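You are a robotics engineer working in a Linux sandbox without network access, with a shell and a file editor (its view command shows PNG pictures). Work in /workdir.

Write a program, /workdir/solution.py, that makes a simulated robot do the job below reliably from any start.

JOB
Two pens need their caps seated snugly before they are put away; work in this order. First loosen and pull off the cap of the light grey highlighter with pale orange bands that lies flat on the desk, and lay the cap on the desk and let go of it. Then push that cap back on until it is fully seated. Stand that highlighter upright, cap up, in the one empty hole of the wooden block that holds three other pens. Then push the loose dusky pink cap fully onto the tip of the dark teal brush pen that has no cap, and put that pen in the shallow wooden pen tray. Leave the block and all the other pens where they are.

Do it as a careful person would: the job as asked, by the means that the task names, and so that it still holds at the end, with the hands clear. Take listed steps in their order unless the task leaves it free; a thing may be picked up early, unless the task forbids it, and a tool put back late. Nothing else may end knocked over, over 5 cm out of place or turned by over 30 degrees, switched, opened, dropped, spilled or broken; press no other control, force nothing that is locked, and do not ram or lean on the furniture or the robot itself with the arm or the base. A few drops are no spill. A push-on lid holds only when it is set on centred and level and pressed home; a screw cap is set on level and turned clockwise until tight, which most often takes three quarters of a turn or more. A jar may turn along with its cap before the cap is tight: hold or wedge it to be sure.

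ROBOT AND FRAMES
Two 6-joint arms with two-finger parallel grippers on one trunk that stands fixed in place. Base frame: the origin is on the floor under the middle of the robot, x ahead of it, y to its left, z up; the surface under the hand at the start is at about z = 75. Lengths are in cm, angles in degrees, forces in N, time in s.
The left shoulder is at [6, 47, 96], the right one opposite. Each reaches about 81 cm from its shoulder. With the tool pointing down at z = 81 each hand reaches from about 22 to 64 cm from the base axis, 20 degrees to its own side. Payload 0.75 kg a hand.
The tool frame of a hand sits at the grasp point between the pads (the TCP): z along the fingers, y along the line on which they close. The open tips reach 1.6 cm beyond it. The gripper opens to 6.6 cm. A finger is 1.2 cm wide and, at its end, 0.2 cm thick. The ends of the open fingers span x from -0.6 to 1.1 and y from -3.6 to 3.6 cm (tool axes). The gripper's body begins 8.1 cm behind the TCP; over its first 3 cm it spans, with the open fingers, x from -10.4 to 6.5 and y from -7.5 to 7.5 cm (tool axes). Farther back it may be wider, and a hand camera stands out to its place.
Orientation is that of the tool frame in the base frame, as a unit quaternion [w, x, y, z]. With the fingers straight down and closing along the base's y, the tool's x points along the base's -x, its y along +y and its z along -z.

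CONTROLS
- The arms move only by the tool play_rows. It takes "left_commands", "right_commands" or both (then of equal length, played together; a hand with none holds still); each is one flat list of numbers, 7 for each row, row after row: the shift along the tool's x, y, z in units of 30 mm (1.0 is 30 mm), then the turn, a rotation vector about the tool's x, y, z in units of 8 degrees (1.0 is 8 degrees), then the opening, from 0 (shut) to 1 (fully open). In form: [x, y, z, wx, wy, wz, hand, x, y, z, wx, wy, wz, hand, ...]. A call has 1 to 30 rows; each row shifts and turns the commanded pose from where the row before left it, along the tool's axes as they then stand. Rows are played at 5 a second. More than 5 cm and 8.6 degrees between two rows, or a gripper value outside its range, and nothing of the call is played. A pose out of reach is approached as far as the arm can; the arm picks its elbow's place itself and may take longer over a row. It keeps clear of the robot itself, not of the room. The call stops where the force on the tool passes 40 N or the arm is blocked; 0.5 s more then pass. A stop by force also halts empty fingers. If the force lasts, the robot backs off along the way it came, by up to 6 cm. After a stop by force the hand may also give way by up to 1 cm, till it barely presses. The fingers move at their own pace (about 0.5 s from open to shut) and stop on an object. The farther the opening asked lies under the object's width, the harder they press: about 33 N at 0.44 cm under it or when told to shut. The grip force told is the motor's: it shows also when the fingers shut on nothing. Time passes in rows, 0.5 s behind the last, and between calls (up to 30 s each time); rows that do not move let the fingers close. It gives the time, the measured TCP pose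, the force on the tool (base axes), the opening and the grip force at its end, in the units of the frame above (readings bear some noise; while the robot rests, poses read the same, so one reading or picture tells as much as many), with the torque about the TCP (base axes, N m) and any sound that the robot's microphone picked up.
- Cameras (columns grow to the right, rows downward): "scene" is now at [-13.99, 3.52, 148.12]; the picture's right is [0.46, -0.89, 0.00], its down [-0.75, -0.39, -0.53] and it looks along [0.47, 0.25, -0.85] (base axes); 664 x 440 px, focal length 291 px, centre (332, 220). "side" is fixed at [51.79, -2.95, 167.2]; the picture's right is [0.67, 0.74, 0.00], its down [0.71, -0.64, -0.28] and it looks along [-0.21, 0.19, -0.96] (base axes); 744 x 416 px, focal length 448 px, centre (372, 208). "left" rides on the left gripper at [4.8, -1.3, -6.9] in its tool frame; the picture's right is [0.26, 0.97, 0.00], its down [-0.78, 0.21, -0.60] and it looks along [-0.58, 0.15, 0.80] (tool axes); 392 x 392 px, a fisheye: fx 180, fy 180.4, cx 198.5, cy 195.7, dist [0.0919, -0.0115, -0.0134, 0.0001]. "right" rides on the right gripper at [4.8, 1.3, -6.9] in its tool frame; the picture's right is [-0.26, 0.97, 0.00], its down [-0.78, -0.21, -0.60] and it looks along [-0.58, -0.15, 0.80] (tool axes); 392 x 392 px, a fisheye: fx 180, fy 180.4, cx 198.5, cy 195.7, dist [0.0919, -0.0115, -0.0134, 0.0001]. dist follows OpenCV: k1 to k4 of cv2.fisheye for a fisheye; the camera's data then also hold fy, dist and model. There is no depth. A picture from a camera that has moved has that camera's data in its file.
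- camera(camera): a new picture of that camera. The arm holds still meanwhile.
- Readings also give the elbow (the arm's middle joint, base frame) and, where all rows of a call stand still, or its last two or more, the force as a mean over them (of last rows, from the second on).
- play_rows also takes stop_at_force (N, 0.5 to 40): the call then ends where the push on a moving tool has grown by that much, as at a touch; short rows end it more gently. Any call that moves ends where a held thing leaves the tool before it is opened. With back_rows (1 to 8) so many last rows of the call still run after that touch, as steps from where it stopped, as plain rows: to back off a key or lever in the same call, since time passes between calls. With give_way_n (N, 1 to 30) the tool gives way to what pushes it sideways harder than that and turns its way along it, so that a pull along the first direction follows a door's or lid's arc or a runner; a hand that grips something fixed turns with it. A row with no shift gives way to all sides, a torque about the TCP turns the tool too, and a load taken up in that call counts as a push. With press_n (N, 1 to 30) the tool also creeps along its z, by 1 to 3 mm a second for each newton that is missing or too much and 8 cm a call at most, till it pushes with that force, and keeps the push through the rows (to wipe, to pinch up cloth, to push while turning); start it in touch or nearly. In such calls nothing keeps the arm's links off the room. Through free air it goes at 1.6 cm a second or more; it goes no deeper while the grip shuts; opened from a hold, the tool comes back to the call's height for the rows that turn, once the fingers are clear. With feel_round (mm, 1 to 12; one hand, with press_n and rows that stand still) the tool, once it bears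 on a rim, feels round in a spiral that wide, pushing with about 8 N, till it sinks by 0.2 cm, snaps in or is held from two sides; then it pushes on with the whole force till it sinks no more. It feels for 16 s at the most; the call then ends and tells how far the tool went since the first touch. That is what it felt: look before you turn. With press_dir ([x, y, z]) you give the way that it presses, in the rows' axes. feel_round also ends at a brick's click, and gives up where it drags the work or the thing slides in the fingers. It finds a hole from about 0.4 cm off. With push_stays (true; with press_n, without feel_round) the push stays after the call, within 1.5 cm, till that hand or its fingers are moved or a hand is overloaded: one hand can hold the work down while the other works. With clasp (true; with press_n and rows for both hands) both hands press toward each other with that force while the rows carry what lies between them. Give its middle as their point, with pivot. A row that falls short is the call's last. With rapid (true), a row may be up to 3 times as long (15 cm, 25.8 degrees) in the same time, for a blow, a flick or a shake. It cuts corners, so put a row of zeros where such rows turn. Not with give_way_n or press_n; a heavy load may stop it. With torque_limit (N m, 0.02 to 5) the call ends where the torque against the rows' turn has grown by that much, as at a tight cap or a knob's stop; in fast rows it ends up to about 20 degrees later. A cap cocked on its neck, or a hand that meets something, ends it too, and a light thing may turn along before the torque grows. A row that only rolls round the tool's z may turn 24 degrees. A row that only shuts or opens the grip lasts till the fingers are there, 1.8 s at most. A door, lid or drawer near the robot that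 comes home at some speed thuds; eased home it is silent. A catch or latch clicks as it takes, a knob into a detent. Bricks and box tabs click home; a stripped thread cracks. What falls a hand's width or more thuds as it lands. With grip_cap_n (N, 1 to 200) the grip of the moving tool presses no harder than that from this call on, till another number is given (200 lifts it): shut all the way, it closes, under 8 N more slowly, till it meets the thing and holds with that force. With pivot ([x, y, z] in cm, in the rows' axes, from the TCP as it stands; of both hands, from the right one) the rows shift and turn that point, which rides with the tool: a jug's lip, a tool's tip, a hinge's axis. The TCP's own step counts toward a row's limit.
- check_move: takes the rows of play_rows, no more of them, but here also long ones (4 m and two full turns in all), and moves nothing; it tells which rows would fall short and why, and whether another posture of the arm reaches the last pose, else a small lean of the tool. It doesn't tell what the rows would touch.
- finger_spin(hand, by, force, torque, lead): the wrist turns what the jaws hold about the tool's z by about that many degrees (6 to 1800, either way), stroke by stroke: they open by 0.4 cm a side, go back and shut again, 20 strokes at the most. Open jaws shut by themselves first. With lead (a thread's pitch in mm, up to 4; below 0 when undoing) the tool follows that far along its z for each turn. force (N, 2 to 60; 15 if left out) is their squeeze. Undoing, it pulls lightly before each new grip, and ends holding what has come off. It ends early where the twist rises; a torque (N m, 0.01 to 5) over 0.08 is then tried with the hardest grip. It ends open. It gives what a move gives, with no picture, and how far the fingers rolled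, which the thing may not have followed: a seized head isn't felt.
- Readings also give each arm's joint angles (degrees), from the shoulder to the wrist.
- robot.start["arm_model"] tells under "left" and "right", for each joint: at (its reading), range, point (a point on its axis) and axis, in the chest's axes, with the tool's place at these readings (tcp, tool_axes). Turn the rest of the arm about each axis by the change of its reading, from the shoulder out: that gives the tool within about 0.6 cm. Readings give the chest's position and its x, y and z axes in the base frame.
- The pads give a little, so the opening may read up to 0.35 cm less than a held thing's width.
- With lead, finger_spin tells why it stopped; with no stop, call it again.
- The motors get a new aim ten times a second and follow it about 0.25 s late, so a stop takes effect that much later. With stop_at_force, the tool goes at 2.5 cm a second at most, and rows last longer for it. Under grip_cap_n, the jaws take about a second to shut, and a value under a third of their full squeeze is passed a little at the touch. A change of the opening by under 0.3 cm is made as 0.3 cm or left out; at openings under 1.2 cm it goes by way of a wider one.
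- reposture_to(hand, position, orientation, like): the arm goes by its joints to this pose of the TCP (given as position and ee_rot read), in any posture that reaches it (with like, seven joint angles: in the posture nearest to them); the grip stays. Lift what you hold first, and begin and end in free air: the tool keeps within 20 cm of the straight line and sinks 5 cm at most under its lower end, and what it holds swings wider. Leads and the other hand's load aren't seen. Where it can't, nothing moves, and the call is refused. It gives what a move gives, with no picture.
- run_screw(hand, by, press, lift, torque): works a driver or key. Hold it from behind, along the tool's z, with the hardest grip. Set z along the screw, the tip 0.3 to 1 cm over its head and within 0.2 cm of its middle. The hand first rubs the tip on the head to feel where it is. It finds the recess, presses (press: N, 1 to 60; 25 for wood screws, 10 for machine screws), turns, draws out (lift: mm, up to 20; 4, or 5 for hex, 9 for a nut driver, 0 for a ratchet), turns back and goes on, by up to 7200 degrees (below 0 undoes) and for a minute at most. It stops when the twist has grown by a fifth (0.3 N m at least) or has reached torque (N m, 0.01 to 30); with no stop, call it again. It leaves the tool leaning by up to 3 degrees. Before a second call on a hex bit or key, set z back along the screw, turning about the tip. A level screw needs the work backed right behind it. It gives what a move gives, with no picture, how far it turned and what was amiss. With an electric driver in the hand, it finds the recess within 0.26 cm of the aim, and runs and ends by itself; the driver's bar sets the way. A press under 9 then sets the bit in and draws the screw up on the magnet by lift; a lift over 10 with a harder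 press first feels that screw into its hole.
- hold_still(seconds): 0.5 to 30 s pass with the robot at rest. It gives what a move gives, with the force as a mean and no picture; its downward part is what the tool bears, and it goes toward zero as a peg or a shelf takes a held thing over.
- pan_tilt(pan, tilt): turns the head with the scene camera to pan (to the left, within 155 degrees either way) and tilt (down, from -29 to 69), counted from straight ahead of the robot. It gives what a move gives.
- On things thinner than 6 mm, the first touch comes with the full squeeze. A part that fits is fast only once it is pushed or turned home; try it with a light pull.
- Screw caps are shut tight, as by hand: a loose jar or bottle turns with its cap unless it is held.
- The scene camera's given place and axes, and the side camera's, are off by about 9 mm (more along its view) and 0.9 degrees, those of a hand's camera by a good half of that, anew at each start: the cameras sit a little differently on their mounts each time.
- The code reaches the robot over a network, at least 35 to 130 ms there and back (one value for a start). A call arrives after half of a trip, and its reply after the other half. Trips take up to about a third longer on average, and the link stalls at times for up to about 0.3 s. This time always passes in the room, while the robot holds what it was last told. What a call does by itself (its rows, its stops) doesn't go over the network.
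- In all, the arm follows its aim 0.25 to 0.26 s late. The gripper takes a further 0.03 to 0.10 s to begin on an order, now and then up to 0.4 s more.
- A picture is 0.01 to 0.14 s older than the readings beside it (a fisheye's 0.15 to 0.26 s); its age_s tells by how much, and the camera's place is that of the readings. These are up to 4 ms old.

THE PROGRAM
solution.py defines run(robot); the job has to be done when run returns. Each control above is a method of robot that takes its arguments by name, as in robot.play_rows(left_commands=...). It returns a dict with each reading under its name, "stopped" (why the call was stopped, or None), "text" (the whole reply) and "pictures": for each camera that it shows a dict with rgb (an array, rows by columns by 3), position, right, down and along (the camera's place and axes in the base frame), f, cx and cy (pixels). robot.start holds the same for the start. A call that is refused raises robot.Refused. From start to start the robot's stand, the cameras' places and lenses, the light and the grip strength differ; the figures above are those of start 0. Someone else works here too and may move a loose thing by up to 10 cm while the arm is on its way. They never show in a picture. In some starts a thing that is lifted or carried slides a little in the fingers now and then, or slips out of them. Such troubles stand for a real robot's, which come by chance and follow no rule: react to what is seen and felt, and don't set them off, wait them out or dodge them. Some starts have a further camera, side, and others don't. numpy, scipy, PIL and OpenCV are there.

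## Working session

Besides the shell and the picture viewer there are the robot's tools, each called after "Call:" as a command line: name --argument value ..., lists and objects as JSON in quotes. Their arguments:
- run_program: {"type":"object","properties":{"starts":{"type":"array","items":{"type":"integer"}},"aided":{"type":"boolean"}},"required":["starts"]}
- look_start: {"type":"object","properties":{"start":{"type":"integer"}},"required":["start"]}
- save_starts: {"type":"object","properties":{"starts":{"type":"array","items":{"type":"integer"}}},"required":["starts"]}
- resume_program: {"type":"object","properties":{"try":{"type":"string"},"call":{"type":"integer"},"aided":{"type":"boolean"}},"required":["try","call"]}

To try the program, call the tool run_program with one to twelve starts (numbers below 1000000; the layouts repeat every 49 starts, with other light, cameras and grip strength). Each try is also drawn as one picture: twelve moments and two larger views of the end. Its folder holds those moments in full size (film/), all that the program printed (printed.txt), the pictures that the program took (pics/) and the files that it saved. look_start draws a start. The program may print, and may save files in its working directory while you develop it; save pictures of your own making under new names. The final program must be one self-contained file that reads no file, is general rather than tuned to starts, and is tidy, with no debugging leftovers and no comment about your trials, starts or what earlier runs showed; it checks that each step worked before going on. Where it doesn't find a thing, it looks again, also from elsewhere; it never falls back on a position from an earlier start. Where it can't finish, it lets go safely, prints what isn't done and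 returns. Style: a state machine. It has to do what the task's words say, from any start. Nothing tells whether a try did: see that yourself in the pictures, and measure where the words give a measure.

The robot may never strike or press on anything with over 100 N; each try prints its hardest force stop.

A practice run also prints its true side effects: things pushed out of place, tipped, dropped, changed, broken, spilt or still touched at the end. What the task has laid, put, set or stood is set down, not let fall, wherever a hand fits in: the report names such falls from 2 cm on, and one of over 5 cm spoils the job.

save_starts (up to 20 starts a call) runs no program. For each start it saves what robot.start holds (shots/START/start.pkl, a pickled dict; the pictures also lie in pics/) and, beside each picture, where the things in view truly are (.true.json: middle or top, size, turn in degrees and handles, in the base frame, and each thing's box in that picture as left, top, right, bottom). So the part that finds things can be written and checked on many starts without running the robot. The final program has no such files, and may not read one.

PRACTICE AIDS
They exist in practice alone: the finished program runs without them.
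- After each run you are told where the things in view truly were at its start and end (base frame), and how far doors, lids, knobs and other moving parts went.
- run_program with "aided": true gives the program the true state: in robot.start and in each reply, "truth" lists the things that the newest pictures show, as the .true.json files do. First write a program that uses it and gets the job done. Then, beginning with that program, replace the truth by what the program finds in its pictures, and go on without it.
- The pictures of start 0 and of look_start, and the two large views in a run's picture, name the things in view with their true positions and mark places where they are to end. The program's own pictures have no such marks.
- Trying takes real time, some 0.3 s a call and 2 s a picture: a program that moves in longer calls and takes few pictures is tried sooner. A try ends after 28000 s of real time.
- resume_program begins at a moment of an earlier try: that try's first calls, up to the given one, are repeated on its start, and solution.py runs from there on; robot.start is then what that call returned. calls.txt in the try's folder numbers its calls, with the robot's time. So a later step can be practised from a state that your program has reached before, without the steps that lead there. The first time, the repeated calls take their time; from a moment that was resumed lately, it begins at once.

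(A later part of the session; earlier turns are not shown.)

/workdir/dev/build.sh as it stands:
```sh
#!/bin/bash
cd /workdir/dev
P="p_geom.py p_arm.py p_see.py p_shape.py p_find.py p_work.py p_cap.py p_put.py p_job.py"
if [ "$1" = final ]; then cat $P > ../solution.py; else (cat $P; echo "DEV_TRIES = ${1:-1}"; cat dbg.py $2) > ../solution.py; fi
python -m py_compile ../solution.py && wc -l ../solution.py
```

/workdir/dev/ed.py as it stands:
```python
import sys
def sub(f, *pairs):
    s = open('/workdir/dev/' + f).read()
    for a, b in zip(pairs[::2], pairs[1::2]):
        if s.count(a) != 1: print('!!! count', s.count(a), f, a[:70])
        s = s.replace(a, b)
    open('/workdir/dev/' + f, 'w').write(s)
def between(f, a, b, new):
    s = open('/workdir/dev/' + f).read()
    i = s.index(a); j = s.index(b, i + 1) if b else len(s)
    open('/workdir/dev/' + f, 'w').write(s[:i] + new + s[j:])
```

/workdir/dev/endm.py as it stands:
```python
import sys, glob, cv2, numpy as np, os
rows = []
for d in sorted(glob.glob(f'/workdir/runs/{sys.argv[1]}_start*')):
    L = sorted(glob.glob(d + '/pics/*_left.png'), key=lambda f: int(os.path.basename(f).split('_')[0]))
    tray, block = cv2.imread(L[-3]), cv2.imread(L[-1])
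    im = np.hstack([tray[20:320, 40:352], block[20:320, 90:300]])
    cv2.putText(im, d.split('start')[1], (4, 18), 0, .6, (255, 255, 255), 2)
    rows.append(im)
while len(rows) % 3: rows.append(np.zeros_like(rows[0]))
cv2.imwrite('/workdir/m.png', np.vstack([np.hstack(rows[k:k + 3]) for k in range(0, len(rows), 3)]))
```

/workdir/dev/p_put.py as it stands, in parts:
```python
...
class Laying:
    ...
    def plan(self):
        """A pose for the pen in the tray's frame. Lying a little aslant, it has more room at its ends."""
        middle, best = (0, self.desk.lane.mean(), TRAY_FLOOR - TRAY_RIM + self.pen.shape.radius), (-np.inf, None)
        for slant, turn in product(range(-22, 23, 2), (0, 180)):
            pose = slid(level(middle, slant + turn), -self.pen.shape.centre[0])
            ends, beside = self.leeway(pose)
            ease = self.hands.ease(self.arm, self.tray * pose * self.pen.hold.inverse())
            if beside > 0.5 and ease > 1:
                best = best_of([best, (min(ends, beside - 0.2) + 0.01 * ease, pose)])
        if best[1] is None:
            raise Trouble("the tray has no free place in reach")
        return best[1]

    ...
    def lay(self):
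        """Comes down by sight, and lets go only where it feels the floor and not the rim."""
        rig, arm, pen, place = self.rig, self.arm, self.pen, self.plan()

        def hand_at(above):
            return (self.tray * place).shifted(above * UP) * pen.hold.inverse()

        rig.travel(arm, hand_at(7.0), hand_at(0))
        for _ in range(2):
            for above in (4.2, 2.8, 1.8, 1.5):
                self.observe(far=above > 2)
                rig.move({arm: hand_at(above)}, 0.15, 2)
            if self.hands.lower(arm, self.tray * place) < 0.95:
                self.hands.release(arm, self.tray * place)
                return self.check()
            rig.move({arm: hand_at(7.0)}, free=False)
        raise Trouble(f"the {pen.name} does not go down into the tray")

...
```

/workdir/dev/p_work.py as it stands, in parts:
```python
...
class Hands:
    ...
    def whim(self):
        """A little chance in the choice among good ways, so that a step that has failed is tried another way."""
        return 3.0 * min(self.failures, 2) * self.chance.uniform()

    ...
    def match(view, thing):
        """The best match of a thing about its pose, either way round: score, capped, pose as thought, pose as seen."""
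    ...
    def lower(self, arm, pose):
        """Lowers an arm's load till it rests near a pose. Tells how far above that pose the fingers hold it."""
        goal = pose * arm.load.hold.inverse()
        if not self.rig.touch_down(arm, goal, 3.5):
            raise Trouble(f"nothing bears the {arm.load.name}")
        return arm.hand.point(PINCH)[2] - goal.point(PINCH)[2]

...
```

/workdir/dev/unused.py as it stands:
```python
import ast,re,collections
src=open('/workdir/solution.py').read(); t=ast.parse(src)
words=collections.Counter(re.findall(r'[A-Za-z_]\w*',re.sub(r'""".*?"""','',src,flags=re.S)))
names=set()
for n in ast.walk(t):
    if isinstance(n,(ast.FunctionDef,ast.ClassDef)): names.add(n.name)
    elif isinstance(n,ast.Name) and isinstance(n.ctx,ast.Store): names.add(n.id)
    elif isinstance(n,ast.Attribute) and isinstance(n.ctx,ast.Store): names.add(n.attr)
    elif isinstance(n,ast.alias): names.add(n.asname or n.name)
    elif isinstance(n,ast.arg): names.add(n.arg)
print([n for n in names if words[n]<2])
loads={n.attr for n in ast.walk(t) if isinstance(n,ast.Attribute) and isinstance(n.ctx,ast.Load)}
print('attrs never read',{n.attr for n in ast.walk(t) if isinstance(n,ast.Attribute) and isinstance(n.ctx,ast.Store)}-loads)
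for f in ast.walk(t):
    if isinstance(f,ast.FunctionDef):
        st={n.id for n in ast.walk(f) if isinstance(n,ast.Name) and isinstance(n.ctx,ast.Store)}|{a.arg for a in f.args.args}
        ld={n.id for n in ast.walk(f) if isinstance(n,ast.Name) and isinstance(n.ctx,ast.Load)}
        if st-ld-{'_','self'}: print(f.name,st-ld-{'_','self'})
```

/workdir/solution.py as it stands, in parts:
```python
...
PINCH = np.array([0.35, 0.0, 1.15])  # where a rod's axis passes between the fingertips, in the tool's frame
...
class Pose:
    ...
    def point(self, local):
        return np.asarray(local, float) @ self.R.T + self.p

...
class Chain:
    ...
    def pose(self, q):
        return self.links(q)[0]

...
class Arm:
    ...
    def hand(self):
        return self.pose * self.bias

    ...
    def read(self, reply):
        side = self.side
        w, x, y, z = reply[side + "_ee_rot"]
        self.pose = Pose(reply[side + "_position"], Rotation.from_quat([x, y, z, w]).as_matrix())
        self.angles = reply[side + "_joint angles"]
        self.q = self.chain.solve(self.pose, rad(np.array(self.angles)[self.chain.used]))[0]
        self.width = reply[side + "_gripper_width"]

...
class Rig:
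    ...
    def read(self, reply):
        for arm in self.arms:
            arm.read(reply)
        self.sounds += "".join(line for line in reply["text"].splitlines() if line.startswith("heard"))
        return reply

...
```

```bash
cd /workdir/dev; export OMP_NUM_THREADS=1; cat > t37.py <<'EOF'
import glob, re, os
for d in sorted(glob.glob('/workdir/runs/03[3-9]*') + glob.glob('/workdir/runs/04*')):
    if not os.path.exists(d + '/log.txt'): continue
    state, seq, out = '', [], []
    for l in open(d + '/log.txt'):
        if l.startswith('=='): state, seq = l.split()[1], []
        m = re.match(r'\s*MISFIT \[\s*([-\d.]+).*true gap ([-\d.]+)', l)
        if m: seq.append((float(m[1]), float(m[2])))
        if 'heard: snap' in l and seq:
            out.append(f'{state[:5]} n{len(seq)} {seq[-1][0] - seq[-1][1]:5.2f}')
    if out: print(os.path.basename(d)[:3] + os.path.basename(d)[9:], *out, end=' | ')
EOF
python t37.py; echo; cat /workdir/runs/03[67]*4242/printed.txt
```

```text
0331480 recap n6 -0.08 cap_b n6  0.08 cap_b n5 -0.36 | 033255 recap n6  0.11 cap_b n6 -0.19 | 03335 recap n7 -0.03 cap_b n8  0.02 | 03339 recap n6  0.07 cap_b n7 -0.02 | 03340 recap n12  0.19 cap_b n9  0.14 | 03341 recap n7  0.20 cap_b n7 -0.20 | 03343 recap n7  0.18 cap_b n7 -0.37 | 03344 recap n6 -0.12 cap_b n6 -0.21 | 03346 recap n6  0.12 cap_b n12 -0.14 | 03347 recap n13  0.18 cap_b n7 -0.05 | 03352 recap n7 -0.09 cap_b n11 -0.30 | 03353 recap n7  0.03 cap_b n28 -0.04 | 0341480 recap n24  0.04 cap_b n7 -0.01 | 034255 recap n6 -0.10 cap_b n6 -0.17 | 03439 recap n6  0.15 cap_b n9 -0.23 | 03443 recap n6  0.01 cap_b n7 -0.12 | 03444 recap n7  0.10 cap_b n8 -0.23 | 03454 recap n7  0.11 | 03455 recap n19  0.01 cap_b n7 -0.28 | 03456 recap n6 -0.01 cap_b n9 -0.29 | 03554 recap n6  0.04 cap_b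 n8 -0.03 | 03557 recap n11  0.08 cap_b n8 -0.28 | 03558 recap n8  0.03 cap_b n6  0.00 | 03559 recap n10  0.04 cap_b n6 -0.21 | 03560 recap n7  0.18 cap_b n7 -0.23 | 03561 recap n7  0.04 cap_b n6 -0.23 | 03562 recap n7  0.03 cap_b n8 -0.38 | 03563 recap n6  0.00 cap_b n9 -0.28 | 038103 recap n6  0.13 cap_b n8 -0.25 | 0381480 recap n7 -0.06 cap_b n5 -0.18 | 038255 recap n6  0.02 cap_b n6 -0.16 | 03827 recap n7  0.00 cap_b n6 -0.03 | 038271828 recap n7  0.14 cap_b n6 -0.01 | 038414213 recap n9  0.14 cap_b n7 -0.09 | 03890210 recap n7  0.05 cap_b n8 -0.04 | 038918273 recap n6 -0.09 cap_b n12 -1.26 | 
recap: the highlighter's cap has gone past the tip
```

```bash
cd /workdir/dev; export OMP_NUM_THREADS=1; cat > e11.py <<'EOF'
from ed import *
sub('p_work.py',
'''        """Lowers an arm's load till it rests near a pose. Tells how far above that pose the fingers hold it."""''',
'''        """Lowers an arm's load till it rests near a pose. Tells how far above that pose it is both seen and read."""''',
'''        return arm.hand.point(PINCH)[2] - goal.point(PINCH)[2]''',
'''        return min(arm.hand.point(PINCH)[2], arm.pose.point(PINCH)[2]) - goal.point(PINCH)[2]''')
sub('p_put.py',
'self.tray * place) < 0.95:', 'self.tray * place) < 1.0:',
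'+ 0.01 * ease, pose)])', '+ 0.01 * ease + 0.02 * self.hands.whim(), pose)])')
EOF
PYTHONPATH=. python e11.py; awk 'length>120' p_*.py; ./build.sh final; python unused.py; diff final_v2.py ../solution.py
```

```text
1972 ../solution.py
['__mul__']
attrs never read set()
844,845c844,846
< # Where along a thing it may be pinched, which of its ends is on the camera's side, and how the hand may lean.
< Grasp = namedtuple("Grasp", "places facing leans", defaults=[(28, 20, 10)])
---
> # Where along a thing it may be pinched, which of its ends is on the camera's side, and how the hand may lean along it
> # and roll about it. A hand that rolls far has the thing near its fingertips: good to carry it, but not to push it.
> Grasp = namedtuple("Grasp", "places facing leans rolls", defaults=[(28, 20, 10), (0, 10, -10)])
1181c1182
<         for (rank, place), lean, roll in product(enumerate(grasp.places), grasp.leans, (0, 10, -10, 18, -18)):
---
>         for (rank, place), lean, roll in product(enumerate(grasp.places), grasp.leans, grasp.rolls):
1185c1186
<                 ease = min(self.ease(arm, rod.shifted(above * rod.R[:, 2]) * hold.inverse(), width)
---
>                 ease = min(self.ease(arm, rod.shifted(above * rod.R[:, 2]) * (arm.bias * hold).inverse(), width)
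1263,1266c1264,1268
<         """The easiest way for any empty hand to pinch a thing anywhere."""
<         shape = thing.shape
<         places = shape.centre[0] + np.array([0, -0.25, 0.25, -0.45, 0.45]) * (shape.front - shape.back - 2)
<         pick = best_of(self.plan_pick(arm, thing.pose, Grasp(places, facing))
---
>         """The easiest way for any empty hand to pinch a thing anywhere along its stout part, only to carry it."""
>         stout = [piece for piece in thing.shape.pieces if min(piece[2:4]) > 0.45]
>         back, front = stout[0][0], stout[-1][1]
>         places = (back + front) / 2 + np.array([0, -0.25, 0.25, -0.5, 0.5]) * (front - back - 2)
>         pick = best_of(self.plan_pick(arm, thing.pose, Grasp(places, facing, rolls=(0, 10, -10, 18, -18)))
1349c1351
<         """Lowers an arm's load till it rests near a pose. Tells how far above that pose the fingers hold it."""
---
>         """Lowers an arm's load till it rests near a pose. Tells how far above that pose it is both seen and read."""
1353c1355
<         return arm.hand.point(PINCH)[2] - goal.point(PINCH)[2]
---
>         return min(arm.hand.point(PINCH)[2], arm.pose.point(PINCH)[2]) - goal.point(PINCH)[2]
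1699c1701
<                 best = best_of([best, (min(ends, beside - 0.2) + 0.01 * ease, pose)])
---
>                 best = best_of([best, (min(ends, beside - 0.2) + 0.01 * ease + 0.02 * self.hands.whim(), pose)])
1732c1734
<             if self.hands.lower(arm, self.tray * place) < 0.95:
---
>             if self.hands.lower(arm, self.tray * place) < 1.0:
```

Call:
run_program --starts '[64,65,1234,8128,15015,27182,40320,86420,142857,362880,524287,777777]'

```text
start 64: the program ran to its end; ended at 728 s after 335 calls; force stops 0; side effects: none; picture: runs/039_start64/film.png
truly, at the start (base frame, cm): apricot highlighter middle [54.2, -3.0, 75.6], turned -90.0 degrees; marker stand's hole top [52.0, 4.1, 75.4], turned -90.0 degrees; rose brush pen middle [54.0, 23.0, 75.5], turned -90.0 degrees; pen tray top [33.0, 26.0, 75.5], turned -90.0 degrees; black fineliner cap middle [51.9, 11.9, 87.2], turned 0.0 degrees; sepia fineliner cap middle [51.9, 9.3, 87.2], turned 0.0 degrees; blush highlighter cap middle [51.9, 6.7, 87.2], turned 0.0 degrees; brick brush pen middle [32.5, 24.3, 76.0], turned -90.0 degrees; brick pen cap middle [40.0, 24.3, 76.1], turned -90.0 degrees; mist brush pen middle [32.7, 26.3, 76.0], turned -90.0 degrees; mist pen cap middle [40.2, 26.3, 76.1], turned -90.0 degrees; cocoa brush pen middle [32.6, 28.4, 76.0], turned -90.0 degrees; pen tray middle [33.0, 26.0, 75.8], turned -90.0 degrees; cocoa pen cap middle [40.1, 28.4, 76.1], turned -90.0 degrees; sky brush pen middle [32.5, 30.4, 76.0], turned -90.0 degrees; sky pen cap middle [40.0, 30.4, 76.1], turned -90.0 degrees
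truly, at the end (base frame, cm): apricot highlighter middle [52.0, 4.1, 81.6], turned -16.0 degrees; marker stand's hole top [52.1, 4.2, 75.4], turned -90.0 degrees; rose brush pen middle [33.6, 18.4, 76.1], turned -72.0 degrees; pen tray top [33.0, 26.0, 75.5], turned -90.0 degrees; moss brush pen middle [32.5, 36.6, 76.0], turned -90.0 degrees; coral brush pen middle [32.6, 34.5, 76.0], turned -90.0 degrees; plum brush pen middle [32.7, 32.5, 76.0], turned -90.0 degrees; sky brush pen middle [32.5, 30.4, 76.0], turned -90.0 degrees; moss pen cap middle [40.0, 36.6, 76.1], turned -90.0 degrees; coral pen cap middle [40.1, 34.5, 76.1], turned -90.0 degrees; cocoa brush pen middle [32.6, 28.4, 76.0], turned -90.0 degrees; plum pen cap middle [40.2, 32.5, 76.1], turned -90.0 degrees; sky pen cap middle [40.0, 30.4, 76.1], turned -90.0 degrees; mist brush pen middle [32.7, 26.3, 76.0], turned -90.0 degrees; cocoa pen cap middle [40.1, 28.4, 76.1], turned -90.0 degrees; pen tray middle [33.0, 26.0, 75.8], turned -90.0 degrees
truly, parts that move: print key slides from 0 (shut) to 2 (open) mm: -0 at the start, -0 to -0 on the way, -0 at the end; label printer's power key slides from 0 (shut) to 2 (open) mm: -0 at the start, -0 to -0 on the way, -0 at the end; cassette flap turns from 0 (shut) to 110 (open) degrees: -0 at the start, -0 to -0 on the way, -0 at the end

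start 65: the program ran to its end; ended at 717 s after 337 calls; force stops 0; side effects: none; picture: runs/039_start65/film.png
truly, at the start (base frame, cm): apricot highlighter middle [54.2, -13.0, 75.6], turned -90.0 degrees; marker stand's hole top [52.0, -5.9, 75.4], turned -90.0 degrees; rose brush pen middle [54.0, 13.0, 75.5], turned -90.0 degrees; pen tray top [33.0, 16.0, 75.5], turned -90.0 degrees; cocoa pen cap middle [40.1, 18.4, 76.1], turned -90.0 degrees; sky pen cap middle [40.0, 20.4, 76.1], turned -90.0 degrees; mist pen cap middle [40.2, 16.3, 76.1], turned -90.0 degrees; plum pen cap middle [40.2, 22.5, 76.1], turned -90.0 degrees; brick pen cap middle [40.0, 14.3, 76.1], turned -90.0 degrees; cocoa brush pen middle [32.6, 18.4, 76.0], turned -90.0 degrees; sky brush pen middle [32.5, 20.4, 76.0], turned -90.0 degrees; coral pen cap middle [40.1, 24.5, 76.1], turned -90.0 degrees; mist brush pen middle [32.7, 16.3, 76.0], turned -90.0 degrees; plum brush pen middle [32.7, 22.5, 76.0], turned -90.0 degrees; brick brush pen middle [32.5, 14.3, 76.0], turned -90.0 degrees; pen tray middle [33.0, 16.0, 75.8], turned -90.0 degrees
truly, at the end (base frame, cm): apricot highlighter middle [52.2, -5.9, 81.6], turned -13.0 degrees; marker stand's hole top [52.2, -5.9, 75.4], turned -89.0 degrees; rose brush pen middle [33.5, 9.0, 76.1], turned -70.0 degrees; pen tray top [33.0, 16.0, 75.5], turned -90.0 degrees; eraser middle [25.0, -28.0, 75.6], turned -90.0 degrees; moss brush pen middle [32.5, 26.6, 76.0], turned -90.0 degrees; coral brush pen middle [32.6, 24.5, 76.0], turned -90.0 degrees; moss pen cap middle [40.0, 26.6, 76.1], turned -90.0 degrees; plum brush pen middle [32.7, 22.5, 76.0], turned -90.0 degrees; coral pen cap middle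 [40.1, 24.5, 76.1], turned -90.0 degrees; sky brush pen middle [32.5, 20.4, 76.0], turned -90.0 degrees; plum pen cap middle [40.2, 22.5, 76.1], turned -90.0 degrees; cocoa brush pen middle [32.6, 18.4, 76.0], turned -90.0 degrees; sky pen cap middle [40.0, 20.4, 76.1], turned -90.0 degrees; bookmark ribbon middle [51.9, 36.1, 75.1], its own corners [[55.2, 36.6, 75.6], [55.0, 37.4, 75.6], [48.6, 35.6, 75.0], [48.9, 34.8, 75.0]], 100% lying open; mist brush pen middle [32.7, 16.3, 76.0], turned -90.0 degrees
truly, parts that move: print key slides from 0 (shut) to 2 (open) mm: -0 at the start, -0 to -0 on the way, -0 at the end; cassette flap turns from 0 (shut) to 110 (open) degrees: -0 at the start, -0 to -0 on the way, -0 at the end; label printer's power key slides from 0 (shut) to 2 (open) mm: -0 at the start, -0 to -0 on the way, -0 at the end; planner cover turns from 0 (shut) to 180 (open) degrees: 177.9 at the start, 177.9 to 177.9 on the way, 177.9 at the end; planner spine turns from -2 (shut) to 93 (open) degrees: 89 at the start, 89 to 89 on the way, 89 at the end

start 1234: the program ran to its end; ended at 1010 s after 470 calls; force stops 0; side effects: none; picture: runs/039_start1234/film.png
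truly, at the start (base frame, cm): apricot highlighter middle [54.2, -3.0, 75.6], turned -90.0 degrees; marker stand's hole top [52.0, 4.1, 75.4], turned -90.0 degrees; rose brush pen middle [54.1, 23.0, 75.5], turned -90.0 degrees; pen tray top [33.0, 26.0, 75.5], turned -90.0 degrees; black fineliner cap middle [51.9, 11.9, 87.2], turned 0.0 degrees; sepia fineliner cap middle [51.9, 9.3, 87.2], turned 0.0 degrees; blush highlighter cap middle [51.9, 6.7, 87.2], turned 0.0 degrees; brick brush pen middle [32.5, 24.3, 76.0], turned -90.0 degrees; mist brush pen middle [32.7, 26.3, 76.0], turned -90.0 degrees; brick pen cap middle [40.0, 24.3, 76.1], turned -90.0 degrees; mist pen cap middle [40.2, 26.3, 76.1], turned -90.0 degrees; cocoa brush pen middle [32.6, 28.4, 76.0], turned -90.0 degrees; cocoa pen cap middle [40.1, 28.4, 76.1], turned -90.0 degrees; pen tray middle [33.0, 26.0, 75.8], turned -90.0 degrees; sky brush pen middle [32.5, 30.4, 76.0], turned -90.0 degrees; sky pen cap middle [40.0, 30.4, 76.1], turned -90.0 degrees
truly, at the end (base frame, cm): apricot highlighter middle [52.9, 4.4, 81.6], turned -14.0 degrees; marker stand's hole top [52.8, 4.4, 75.4], turned -86.0 degrees; rose brush pen middle [32.8, 18.1, 76.1], turned 107.0 degrees; pen tray top [33.0, 26.0, 75.5], turned -90.0 degrees; moss brush pen middle [32.5, 36.6, 76.0], turned -90.0 degrees; coral brush pen middle [32.6, 34.5, 76.0], turned -90.0 degrees; plum brush pen middle [32.7, 32.5, 76.0], turned -90.0 degrees; moss pen cap middle [40.0, 36.6, 76.1], turned -90.0 degrees; sky brush pen middle [32.5, 30.4, 76.0], turned -90.0 degrees; coral pen cap middle [40.1, 34.5, 76.1], turned -90.0 degrees; cocoa brush pen middle [32.6, 28.4, 76.0], turned -90.0 degrees; plum pen cap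 middle [40.2, 32.5, 76.1], turned -90.0 degrees; sky pen cap middle [40.0, 30.4, 76.1], turned -90.0 degrees; mist brush pen middle [32.7, 26.3, 76.0], turned -90.0 degrees; cocoa pen cap middle [40.1, 28.4, 76.1], turned -90.0 degrees; pen tray middle [33.0, 26.0, 75.8], turned -90.0 degrees
truly, parts that move: print key slides from 0 (shut) to 2 (open) mm: -0 at the start, -0 to -0 on the way, -0 at the end; label printer's power key slides from 0 (shut) to 2 (open) mm: -0 at the start, -0 to -0 on the way, -0 at the end; cassette flap turns from 0 (shut) to 110 (open) degrees: -0 at the start, -0 to -0 on the way, -0 at the end
recap: the highlighter's cap has gone past the tip

start 8128: the program ran to its end; ended at 1031 s after 524 calls; force stops 0; side effects: none; picture: runs/039_start8128/film.png
truly, at the start (base frame, cm): apricot highlighter middle [54.2, -8.0, 75.6], turned -90.0 degrees; marker stand's hole top [52.0, -0.9, 75.4], turned -90.0 degrees; rose brush pen middle [54.1, 18.0, 75.5], turned -90.0 degrees; pen tray top [33.0, 21.0, 75.5], turned -90.0 degrees; blush highlighter cap middle [51.9, 1.7, 87.2], turned 0.0 degrees; plum pen cap middle [40.2, 27.5, 76.1], turned -90.0 degrees; coral pen cap middle [40.1, 29.5, 76.1], turned -90.0 degrees; sky pen cap middle [40.0, 25.4, 76.1], turned -90.0 degrees; moss pen cap middle [40.0, 31.6, 76.1], turned -90.0 degrees; sepia fineliner cap middle [51.9, 4.3, 87.2], turned 0.0 degrees; cocoa pen cap middle [40.1, 23.4, 76.1], turned -90.0 degrees; mist pen cap middle [40.2, 21.3, 76.1], turned -90.0 degrees; plum brush pen middle [32.7, 27.5, 76.0], turned -90.0 degrees; coral brush pen middle [32.6, 29.5, 76.0], turned -90.0 degrees; sky brush pen middle [32.5, 25.4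, 76.0], turned -90.0 degrees; moss brush pen middle [32.5, 31.6, 76.0], turned -90.0 degrees
truly, at the end (base frame, cm): apricot highlighter middle [52.0, -0.8, 81.6], turned -104.0 degrees; marker stand's hole top [52.0, -0.9, 75.4], turned -90.0 degrees; rose brush pen middle [33.6, 13.5, 76.1], turned -72.0 degrees; pen tray top [33.0, 21.0, 75.5], turned -90.0 degrees; moss brush pen middle [32.5, 31.6, 76.0], turned -90.0 degrees; coral brush pen middle [32.6, 29.5, 76.0], turned -90.0 degrees; moss pen cap middle [40.0, 31.6, 76.1], turned -90.0 degrees; plum brush pen middle [32.7, 27.5, 76.0], turned -90.0 degrees; coral pen cap middle [40.1, 29.5, 76.1], turned -90.0 degrees; sky brush pen middle [32.5, 25.4, 76.0], turned -90.0 degrees; plum pen cap middle [40.2, 27.5, 76.1], turned -90.0 degrees; cocoa brush pen middle [32.6, 23.4, 76.0], turned -90.0 degrees; sky pen cap middle [40.0, 25.4, 76.1], turned -90.0 degrees; eraser middle [25.0, -23.0, 75.6], turned -90.0 degrees; mist brush pen middle [32.7, 21.3, 76.0], turned -90.0 degrees; cocoa pen cap middle [40.1, 23.4, 76.1], turned -90.0 degrees
truly, parts that move: print key slides from 0 (shut) to 2 (open) mm: -0 at the start, -0 to -0 on the way, -0 at the end; label printer's power key slides from 0 (shut) to 2 (open) mm: -0 at the start, -0 to -0 on the way, -0 at the end; cassette flap turns from 0 (shut) to 110 (open) degrees: -0 at the start, -0 to -0 on the way, -0 at the end
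recap: the highlighter's cap does not go over the tip

start 15015: the program ran to its end; ended at 717 s after 328 calls; force stops 0; side effects: none; picture: runs/039_start15015/film.png
truly, at the start (base frame, cm): apricot highlighter middle [54.2, -3.0, 75.6], turned -90.0 degrees; marker stand's hole top [52.0, 4.1, 75.4], turned -90.0 degrees; rose brush pen middle [54.1, 23.0, 75.5], turned -90.0 degrees; pen tray top [33.0, 26.0, 75.5], turned -90.0 degrees; black fineliner cap middle [51.9, 11.9, 87.2], turned 0.0 degrees; sepia fineliner cap middle [51.9, 9.3, 87.2], turned 0.0 degrees; blush highlighter cap middle [51.9, 6.7, 87.2], turned 0.0 degrees; brick brush pen middle [32.5, 24.3, 76.0], turned -90.0 degrees; brick pen cap middle [40.0, 24.3, 76.1], turned -90.0 degrees; mist brush pen middle [32.7, 26.3, 76.0], turned -90.0 degrees; mist pen cap middle [40.2, 26.3, 76.1], turned -90.0 degrees; cocoa brush pen middle [32.6, 28.4, 76.0], turned -90.0 degrees; cocoa pen cap middle [40.1, 28.4, 76.1], turned -90.0 degrees; pen tray middle [33.0, 26.0, 75.8], turned -90.0 degrees; sky brush pen middle [32.5, 30.4, 76.0], turned -90.0 degrees; sky pen cap middle [40.0, 30.4, 76.1], turned -90.0 degrees
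truly, at the end (base frame, cm): apricot highlighter middle [52.3, 4.0, 81.6], turned -74.0 degrees; marker stand's hole top [52.3, 4.1, 75.4], turned -88.0 degrees; rose brush pen middle [33.8, 18.2, 76.1], turned -72.0 degrees; pen tray top [33.0, 26.0, 75.5], turned -90.0 degrees; moss brush pen middle [32.5, 36.6, 76.0], turned -90.0 degrees; coral brush pen middle [32.6, 34.5, 76.0], turned -90.0 degrees; plum brush pen middle [32.7, 32.5, 76.0], turned -90.0 degrees; sky brush pen middle [32.5, 30.4, 76.0], turned -90.0 degrees; moss pen cap middle [40.0, 36.6, 76.1], turned -90.0 degrees; coral pen cap middle [40.1, 34.5, 76.1], turned -90.0 degrees; cocoa brush pen middle [32.6, 28.4, 76.0], turned -90.0 degrees; plum pen cap middle [40.2, 32.5, 76.1], turned -90.0 degrees; sky pen cap middle [40.0, 30.4, 76.1], turned -90.0 degrees; mist brush pen middle [32.7, 26.3, 76.0], turned -90.0 degrees; cocoa pen cap middle [40.1, 28.4, 76.1], turned -90.0 degrees; pen tray middle [33.0, 26.0, 75.8], turned -90.0 degrees
truly, parts that move: print key slides from 0 (shut) to 2 (open) mm: -0 at the start, -0 to -0 on the way, -0 at the end; label printer's power key slides from 0 (shut) to 2 (open) mm: -0 at the start, -0 to -0 on the way, -0 at the end; cassette flap turns from 0 (shut) to 110 (open) degrees: -0 at the start, -0 to -0 on the way, -0 at the end

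start 27182: the program ran to its end; ended at 761 s after 365 calls; force stops 2, the hardest at 40 N; side effects: none; picture: runs/039_start27182/film.png
truly, at the start (base frame, cm): apricot highlighter middle [54.2, -8.0, 75.6], turned -90.0 degrees; marker stand's hole top [52.0, -0.9, 75.4], turned -90.0 degrees; rose brush pen middle [54.0, 18.0, 75.5], turned -90.0 degrees; pen tray top [33.0, 21.0, 75.5], turned -90.0 degrees; blush highlighter cap middle [51.9, 1.7, 87.2], turned 0.0 degrees; sepia fineliner cap middle [51.9, 4.3, 87.2], turned 0.0 degrees; black fineliner cap middle [51.9, 6.9, 87.2], turned 0.0 degrees; rose pen cap middle [35.6, 2.0, 75.6], turned -90.0 degrees; mist pen cap middle [40.2, 21.3, 76.1], turned -90.0 degrees; brick pen cap middle [40.0, 19.3, 76.1], turned -90.0 degrees; mist brush pen middle [32.7, 21.3, 76.0], turned -90.0 degrees; cocoa pen cap middle [40.1, 23.4, 76.1], turned -90.0 degrees; brick brush pen middle [32.5, 19.3, 76.0], turned -90.0 degrees; cocoa brush pen middle [32.6, 23.4, 76.0], turned -90.0 degrees; blush highlighter middle [52.0, 1.7, 81.6], turned 0.0 degrees; sky pen cap middle [40.0, 25.4, 76.1], turned -90.0 degrees
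truly, at the end (base frame, cm): apricot highlighter middle [52.5, -1.0, 81.6], turned 17.0 degrees; marker stand's hole top [52.4, -0.9, 75.4], turned -88.0 degrees; rose brush pen middle [33.5, 13.6, 76.1], turned -72.0 degrees; pen tray top [33.0, 21.0, 75.5], turned -90.0 degrees; moss brush pen middle [32.5, 31.6, 76.0], turned -90.0 degrees; coral brush pen middle [32.6, 29.5, 76.0], turned -90.0 degrees; plum brush pen middle [32.7, 27.5, 76.0], turned -90.0 degrees; moss pen cap middle [40.0, 31.6, 76.1], turned -90.0 degrees; coral pen cap middle [40.1, 29.5, 76.1], turned -90.0 degrees; sky brush pen middle [32.5, 25.4, 76.0], turned -90.0 degrees; plum pen cap middle [40.2, 27.5, 76.1], turned -90.0 degrees; cocoa brush pen middle [32.6, 23.4, 76.0], turned -90.0 degrees; sky pen cap middle [40.0, 25.4, 76.1], turned -90.0 degrees; eraser middle [25.0, -23.0, 75.6], turned -90.0 degrees; mist brush pen middle [32.7, 21.3, 76.0], turned -90.0 degrees; cocoa pen cap middle [40.1, 23.4, 76.1], turned -90.0 degrees
truly, parts that move: print key slides from 0 (shut) to 2 (open) mm: -0 at the start, -0 to -0 on the way, -0 at the end; cassette flap turns from 0 (shut) to 110 (open) degrees: -0 at the start, -0 to -0 on the way, -0 at the end; label printer's power key slides from 0 (shut) to 2 (open) mm: -0 at the start, -0 to -0 on the way, -0 at the end

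start 40320: the program ran to its end; ended at 651 s after 309 calls; force stops 0; side effects: none; picture: runs/039_start40320/film.png
truly, at the start (base frame, cm): apricot highlighter middle [54.2, -8.0, 75.6], turned -90.0 degrees; marker stand's hole top [52.0, -0.9, 75.4], turned -90.0 degrees; rose brush pen middle [54.1, 18.0, 75.5], turned -90.0 degrees; pen tray top [33.0, 21.0, 75.5], turned -90.0 degrees; mist pen cap middle [40.2, 21.3, 76.1], turned -90.0 degrees; brick pen cap middle [40.0, 19.3, 76.1], turned -90.0 degrees; cocoa pen cap middle [40.1, 23.4, 76.1], turned -90.0 degrees; mist brush pen middle [32.7, 21.3, 76.0], turned -90.0 degrees; cocoa brush pen middle [32.6, 23.4, 76.0], turned -90.0 degrees; brick brush pen middle [32.5, 19.3, 76.0], turned -90.0 degrees; sky pen cap middle [40.0, 25.4, 76.1], turned -90.0 degrees; pen tray middle [33.0, 21.0, 75.8], turned -90.0 degrees; sky brush pen middle [32.5, 25.4, 76.0], turned -90.0 degrees; plum pen cap middle [40.2, 27.5, 76.1], turned -90.0 degrees; plum brush pen middle [32.7, 27.5, 76.0], turned -90.0 degrees; coral pen cap middle [40.1, 29.5, 76.1], turned -90.0 degrees
truly, at the end (base frame, cm): apricot highlighter middle [52.2, -1.0, 81.6], turned -13.0 degrees; marker stand's hole top [52.2, -1.0, 75.4], turned -89.0 degrees; rose brush pen middle [33.8, 13.3, 76.1], turned -109.0 degrees; pen tray top [33.0, 21.0, 75.5], turned -90.0 degrees; moss brush pen middle [32.5, 31.6, 76.0], turned -90.0 degrees; coral brush pen middle [32.6, 29.5, 76.0], turned -90.0 degrees; plum brush pen middle [32.7, 27.5, 76.0], turned -90.0 degrees; moss pen cap middle [40.0, 31.6, 76.1], turned -90.0 degrees; coral pen cap middle [40.1, 29.5, 76.1], turned -90.0 degrees; sky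 brush pen middle [32.5, 25.4, 76.0], turned -90.0 degrees; plum pen cap middle [40.2, 27.5, 76.1], turned -90.0 degrees; cocoa brush pen middle [32.6, 23.4, 76.0], turned -90.0 degrees; sky pen cap middle [40.0, 25.4, 76.1], turned -90.0 degrees; eraser middle [25.0, -23.0, 75.6], turned -90.0 degrees; mist brush pen middle [32.7, 21.3, 76.0], turned -90.0 degrees; cocoa pen cap middle [40.1, 23.4, 76.1], turned -90.0 degrees
truly, parts that move: print key slides from 0 (shut) to 2 (open) mm: -0 at the start, -0 to -0 on the way, -0 at the end; cassette flap turns from 0 (shut) to 110 (open) degrees: -0 at the start, -0 to -0 on the way, -0 at the end; label printer's power key slides from 0 (shut) to 2 (open) mm: -0 at the start, -0 to -0 on the way, -0 at the end

start 86420: the program ran to its end; ended at 699 s after 336 calls; force stops 0; side effects: none; picture: runs/039_start86420/film.png
truly, at the start (base frame, cm): apricot highlighter middle [54.2, -8.0, 75.6], turned -90.0 degrees; marker stand's hole top [52.0, -0.9, 75.4], turned -90.0 degrees; rose brush pen middle [54.1, 18.0, 75.5], turned -90.0 degrees; pen tray top [33.0, 21.0, 75.5], turned -90.0 degrees; mist pen cap middle [40.2, 21.3, 76.1], turned -90.0 degrees; cocoa pen cap middle [40.1, 23.4, 76.1], turned -90.0 degrees; brick pen cap middle [40.0, 19.3, 76.1], turned -90.0 degrees; mist brush pen middle [32.7, 21.3, 76.0], turned -90.0 degrees; black fineliner cap middle [51.9, 6.9, 87.2], turned 0.0 degrees; sky pen cap middle [40.0, 25.4, 76.1], turned -90.0 degrees; cocoa brush pen middle [32.6, 23.4, 76.0], turned -90.0 degrees; brick brush pen middle [32.5, 19.3, 76.0], turned -90.0 degrees; sky brush pen middle [32.5, 25.4, 76.0], turned -90.0 degrees; pen tray middle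 [33.0, 21.0, 75.8], turned -90.0 degrees; plum pen cap middle [40.2, 27.5, 76.1], turned -90.0 degrees; plum brush pen middle [32.7, 27.5, 76.0], turned -90.0 degrees
truly, at the end (base frame, cm): apricot highlighter middle [51.8, -1.1, 81.6], turned -12.0 degrees; marker stand's hole top [51.8, -1.0, 75.4], turned -91.0 degrees; rose brush pen middle [33.6, 13.4, 76.1], turned -109.0 degrees; pen tray top [33.0, 21.0, 75.5], turned -90.0 degrees; moss brush pen middle [32.5, 31.6, 76.0], turned -90.0 degrees; coral brush pen middle [32.6, 29.5, 76.0], turned -90.0 degrees; moss pen cap middle [40.0, 31.6, 76.1], turned -90.0 degrees; plum brush pen middle [32.7, 27.5, 76.0], turned -90.0 degrees; coral pen cap middle [40.1, 29.5, 76.1], turned -90.0 degrees; sky brush pen middle [32.5, 25.4, 76.0], turned -90.0 degrees; plum pen cap middle [40.2, 27.5, 76.1], turned -90.0 degrees; cocoa brush pen middle [32.6, 23.4, 76.0], turned -90.0 degrees; sky pen cap middle [40.0, 25.4, 76.1], turned -90.0 degrees; eraser middle [25.0, -23.0, 75.6], turned -90.0 degrees; mist brush pen middle [32.7, 21.3, 76.0], turned -90.0 degrees; cocoa pen cap middle [40.1, 23.4, 76.1], turned -90.0 degrees
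truly, parts that move: print key slides from 0 (shut) to 2 (open) mm: -0 at the start, -0 to -0 on the way, -0 at the end; label printer's power key slides from 0 (shut) to 2 (open) mm: -0 at the start, -0 to -0 on the way, -0 at the end; cassette flap turns from 0 (shut) to 110 (open) degrees: -0 at the start, -0 to -0 on the way, -0 at the end

start 142857: the program ran to its end; ended at 682 s after 311 calls; force stops 0; side effects: none; picture: runs/039_start142857/film.png
truly, at the start (base frame, cm): apricot highlighter middle [54.2, -13.0, 75.6], turned -90.0 degrees; marker stand's hole top [52.0, -5.9, 75.4], turned -90.0 degrees; rose brush pen middle [54.0, 13.0, 75.5], turned -90.0 degrees; pen tray top [33.0, 16.0, 75.5], turned -90.0 degrees; brick brush pen middle [32.5, 14.3, 76.0], turned -90.0 degrees; mist brush pen middle [32.7, 16.3, 76.0], turned -90.0 degrees; cocoa brush pen middle [32.6, 18.4, 76.0], turned -90.0 degrees; pen tray middle [33.0, 16.0, 75.8], turned -90.0 degrees; brick pen cap middle [40.0, 14.3, 76.1], turned -90.0 degrees; black fineliner cap middle [51.9, 1.9, 87.2], turned 0.0 degrees; mist pen cap middle [40.2, 16.3, 76.1], turned -90.0 degrees; sky brush pen middle [32.5, 20.4, 76.0], turned -90.0 degrees; cocoa pen cap middle [40.1, 18.4, 76.1], turned -90.0 degrees; plum brush pen middle [32.7, 22.5, 76.0], turned -90.0 degrees; sky pen cap middle [40.0, 20.4, 76.1], turned -90.0 degrees; sepia fineliner cap middle [51.9, -0.7, 87.2], turned 0.0 degrees
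truly, at the end (base frame, cm): apricot highlighter middle [52.0, -5.8, 81.6], turned -3.0 degrees; marker stand's hole top [51.9, -5.8, 75.4], turned -90.0 degrees; rose brush pen middle [32.5, 8.3, 76.1], turned 109.0 degrees; pen tray top [33.0, 16.0, 75.5], turned -90.0 degrees; moss brush pen middle [32.5, 26.6, 76.0], turned -90.0 degrees; eraser middle [25.0, -28.0, 75.6], turned -90.0 degrees; coral brush pen middle [32.6, 24.5, 76.0], turned -90.0 degrees; moss pen cap middle [40.0, 26.6, 76.1], turned -90.0 degrees; plum brush pen middle [32.7, 22.5, 76.0], turned -90.0 degrees; coral pen cap middle [40.1, 24.5, 76.1], turned -90.0 degrees; sky brush pen middle [32.5, 20.4, 76.0], turned -90.0 degrees; plum pen cap middle [40.2, 22.5, 76.1], turned -90.0 degrees; cocoa brush pen middle [32.6, 18.4, 76.0], turned -90.0 degrees; sky pen cap middle [40.0, 20.4, 76.1], turned -90.0 degrees; bookmark ribbon middle [51.9, 36.1, 75.1], its own corners [[55.2, 36.6, 75.6], [55.0, 37.5, 75.6], [48.6, 35.6, 75.0], [48.9, 34.8, 75.0]], 100% lying open; mist brush pen middle [32.7, 16.3, 76.0], turned -90.0 degrees
truly, parts that move: print key slides from 0 (shut) to 2 (open) mm: -0 at the start, -0 to -0 on the way, -0 at the end; label printer's power key slides from 0 (shut) to 2 (open) mm: -0 at the start, -0 to -0 on the way, -0 at the end; cassette flap turns from 0 (shut) to 110 (open) degrees: -0 at the start, -0 to -0 on the way, -0 at the end

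start 362880: the program ran to its end; ended at 764 s after 397 calls; force stops 0; side effects: none; picture: runs/039_start362880/film.png
truly, at the start (base frame, cm): apricot highlighter middle [54.2, -8.0, 75.6], turned -90.0 degrees; marker stand's hole top [52.0, -0.9, 75.4], turned -90.0 degrees; rose brush pen middle [54.1, 18.0, 75.5], turned -90.0 degrees; pen tray top [33.0, 21.0, 75.5], turned -90.0 degrees; black fineliner cap middle [51.9, 6.9, 87.2], turned 0.0 degrees; brick pen cap middle [40.0, 19.3, 76.1], turned -90.0 degrees; mist pen cap middle [40.2, 21.3, 76.1], turned -90.0 degrees; brick brush pen middle [32.5, 19.3, 76.0], turned -90.0 degrees; sepia fineliner cap middle [51.9, 4.3, 87.2], turned 0.0 degrees; mist brush pen middle [32.7, 21.3, 76.0], turned -90.0 degrees; cocoa pen cap middle [40.1, 23.4, 76.1], turned -90.0 degrees; cocoa brush pen middle [32.6, 23.4, 76.0], turned -90.0 degrees; pen tray middle [33.0, 21.0, 75.8], turned -90.0 degrees; sky pen cap middle [40.0, 25.4, 76.1], turned -90.0 degrees; sky brush pen middle [32.5, 25.4, 76.0], turned -90.0 degrees; plum pen cap middle [40.2, 27.5, 76.1], turned -90.0 degrees
truly, at the end (base frame, cm): apricot highlighter middle [52.1, -1.1, 81.6], turned -44.0 degrees; marker stand's hole top [52.0, -1.0, 75.4], turned -90.0 degrees; rose brush pen middle [33.2, 12.7, 76.1], turned 107.0 degrees; pen tray top [33.1, 20.9, 75.5], turned -90.0 degrees; moss brush pen middle [32.5, 31.5, 76.0], turned -90.0 degrees; coral brush pen middle [32.6, 29.5, 76.0], turned -90.0 degrees; plum brush pen middle [32.7, 27.4, 76.0], turned -90.0 degrees; moss pen cap middle [40.1, 31.6, 76.1], turned -90.0 degrees; coral pen cap middle [40.2, 29.5, 76.1], turned -90.0 degrees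; sky brush pen middle [32.5, 25.4, 76.0], turned -90.0 degrees; plum pen cap middle [40.3, 27.5, 76.1], turned -90.0 degrees; cocoa brush pen middle [32.6, 23.3, 76.0], turned -90.0 degrees; sky pen cap middle [40.1, 25.4, 76.1], turned -90.0 degrees; eraser middle [25.0, -23.0, 75.6], turned -90.0 degrees; mist brush pen middle [32.7, 21.3, 76.0], turned -90.0 degrees; cocoa pen cap middle [40.2, 23.4, 76.1], turned -90.0 degrees
truly, parts that move: print key slides from 0 (shut) to 2 (open) mm: -0 at the start, -0 to -0 on the way, -0 at the end; label printer's power key slides from 0 (shut) to 2 (open) mm: -0 at the start, -0 to -0 on the way, -0 at the end; cassette flap turns from 0 (shut) to 110 (open) degrees: -0 at the start, -0 to -0 on the way, -0 at the end

start 524287: the program ran to its end; ended at 976 s after 477 calls; force stops 1, the hardest at 40 N; side effects: none; picture: runs/039_start524287/film.png
truly, at the start (base frame, cm): apricot highlighter middle [54.2, -8.0, 75.6], turned -90.0 degrees; marker stand's hole top [52.0, -0.9, 75.4], turned -90.0 degrees; rose brush pen middle [54.1, 18.0, 75.5], turned -90.0 degrees; pen tray top [33.0, 21.0, 75.5], turned -90.0 degrees; plum pen cap middle [40.2, 27.5, 76.1], turned -90.0 degrees; sky pen cap middle [40.0, 25.4, 76.1], turned -90.0 degrees; coral pen cap middle [40.1, 29.5, 76.1], turned -90.0 degrees; cocoa pen cap middle [40.1, 23.4, 76.1], turned -90.0 degrees; moss pen cap middle [40.0, 31.6, 76.1], turned -90.0 degrees; black fineliner cap middle [51.9, 6.9, 87.2], turned 0.0 degrees; mist pen cap middle [40.2, 21.3, 76.1], turned -90.0 degrees; brick pen cap middle [40.0, 19.3, 76.1], turned -90.0 degrees; plum brush pen middle [32.7, 27.5, 76.0], turned -90.0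 degrees; sky brush pen middle [32.5, 25.4, 76.0], turned -90.0 degrees; coral brush pen middle [32.6, 29.5, 76.0], turned -90.0 degrees; cocoa brush pen middle [32.6, 23.4, 76.0], turned -90.0 degrees
truly, at the end (base frame, cm): apricot highlighter middle [52.0, -0.9, 81.6], turned -6.0 degrees; marker stand's hole top [52.0, -0.9, 75.4], turned -90.0 degrees; rose brush pen middle [33.4, 14.0, 76.1], turned -70.0 degrees; pen tray top [33.0, 21.0, 75.5], turned -90.0 degrees; moss brush pen middle [32.5, 31.6, 76.0], turned -90.0 degrees; coral brush pen middle [32.6, 29.5, 76.0], turned -90.0 degrees; plum brush pen middle [32.7, 27.5, 76.0], turned -90.0 degrees; moss pen cap middle [40.0, 31.6, 76.1], turned -90.0 degrees; coral pen cap middle [40.1, 29.5, 76.1], turned -90.0 degrees; sky brush pen middle [32.5, 25.4, 76.0], turned -90.0 degrees; plum pen cap middle [40.2, 27.5, 76.1], turned -90.0 degrees; cocoa brush pen middle [32.6, 23.4, 76.0], turned -90.0 degrees; sky pen cap middle [40.0, 25.4, 76.1], turned -90.0 degrees; eraser middle [25.0, -23.0, 75.6], turned -90.0 degrees; mist brush pen middle [32.7, 21.3, 76.0], turned -90.0 degrees; cocoa pen cap middle [40.1, 23.4, 76.1], turned -90.0 degrees
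truly, parts that move: print key slides from 0 (shut) to 2 (open) mm: -0 at the start, -0 to -0 on the way, -0 at the end; label printer's power key slides from 0 (shut) to 2 (open) mm: -0 at the start, -0 to -0 on the way, -0 at the end; cassette flap turns from 0 (shut) to 110 (open) degrees: -0 at the start, -0 to -0 on the way, -0 at the end
recap: the highlighter's cap does not snap on

start 777777: the program ran to its end; ended at 735 s after 324 calls; force stops 0; side effects: none; picture: runs/039_start777777/film.png
truly, at the start (base frame, cm): apricot highlighter middle [54.2, -3.0, 75.6], turned -90.0 degrees; marker stand's hole top [52.0, 4.1, 75.4], turned -90.0 degrees; rose brush pen middle [54.1, 23.0, 75.5], turned -90.0 degrees; pen tray top [33.0, 26.0, 75.5], turned -90.0 degrees; plum pen cap middle [40.2, 32.5, 76.1], turned -90.0 degrees; sky pen cap middle [40.0, 30.4, 76.1], turned -90.0 degrees; cocoa pen cap middle [40.1, 28.4, 76.1], turned -90.0 degrees; blush highlighter cap middle [51.9, 6.7, 87.2], turned 0.0 degrees; coral pen cap middle [40.1, 34.5, 76.1], turned -90.0 degrees; mist pen cap middle [40.2, 26.3, 76.1], turned -90.0 degrees; moss pen cap middle [40.0, 36.6, 76.1], turned -90.0 degrees; black fineliner cap middle [51.9, 11.9, 87.2], turned 0.0 degrees; brick pen cap middle [40.0, 24.3, 76.1], turned -90.0 degrees; sepia fineliner cap middle [51.9, 9.3, 87.2], turned 0.0 degrees; rose pen cap middle [35.6, 7.0, 75.6], turned -90.0 degrees; plum brush pen middle [32.7, 32.5, 76.0], turned -90.0 degrees
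truly, at the end (base frame, cm): apricot highlighter middle [51.9, 4.2, 81.6], turned -14.0 degrees; marker stand's hole top [52.0, 4.3, 75.4], turned -90.0 degrees; rose brush pen middle [33.2, 18.4, 76.1], turned -72.0 degrees; pen tray top [33.0, 26.0, 75.5], turned -90.0 degrees; moss brush pen middle [32.5, 36.6, 76.0], turned -90.0 degrees; coral brush pen middle [32.6, 34.5, 76.0], turned -90.0 degrees; plum brush pen middle [32.7, 32.5, 76.0], turned -90.0 degrees; sky brush pen middle [32.5, 30.4, 76.0], turned -90.0 degrees; moss pen cap middle [40.0, 36.6, 76.1], turned -90.0 degrees; coral pen cap middle [40.1, 34.5, 76.1], turned -90.0 degrees; cocoa brush pen middle [32.6, 28.4, 76.0], turned -90.0 degrees; plum pen cap middle [40.2, 32.5, 76.1], turned -90.0 degrees; sky pen cap middle [40.0, 30.4, 76.1], turned -90.0 degrees; mist brush pen middle [32.7, 26.3, 76.0], turned -90.0 degrees; pen tray middle [33.0, 26.0, 75.8], turned -90.0 degrees; cocoa pen cap middle [40.1, 28.4, 76.1], turned -90.0 degrees
truly, parts that move: print key slides from 0 (shut) to 2 (open) mm: -0 at the start, -0 to -0 on the way, -0 at the end; label printer's power key slides from 0 (shut) to 2 (open) mm: -0 at the start, -0 to -0 on the way, -0 at the end; cassette flap turns from 0 (shut) to 110 (open) degrees: -0 at the start, -0 to -0 on the way, -0 at the end
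```

```bash
cd /workdir/dev; cp ../solution.py final_v3.py; mkdir -p bak6; cp p_*.py bak6/; python endm.py 039; cat t32.py; cd ../runs; head -5 039_start27182/calls.txt; grep -n -i "stop\|snap\|pop" 039_start27182/calls.txt | head; ls 039_start27182 | head
```

```text
from lib import *
run = sys.argv[1]
C = [l.split() for l in open(f'/workdir/runs/{run}/calls.txt')]
h = [int(c[0]) for c in C if c[-1] == 'hold_still'][0]
cams = [int(c[0]) for c in C if c[-1] == 'camera']
sel = [n for n in cams if n < h][-int(sys.argv[2]):] + [n for n in cams if n > h][:int(sys.argv[3])]
print('recover at', h, sel)
ims = []
for n in sel:
    im = np.ascontiguousarray(picof(run, n)['rgb'][..., ::-1]); im = cv2.resize(im[0:260, 70:330] if im.shape[1] == 392 else im, (390, 390), interpolation=cv2.INTER_CUBIC)
    cv2.putText(im, str(n), (4, 20), 0, .7, (255, 255, 255), 2); ims.append(im)
while len(ims) % 4: ims.append(np.zeros_like(ims[0]))
cv2.imwrite(sys.argv[4], np.vstack([np.hstack(ims[k:k + 4]) for k in range(0, len(ims), 4)]))
1 4.8 s play_rows
2 4.9 s camera
3 11.6 s play_rows
4 11.6 s camera
5 13.0 s pan_tilt
calls.txt
film
film.png
pics
printed.txt
solution.py
```

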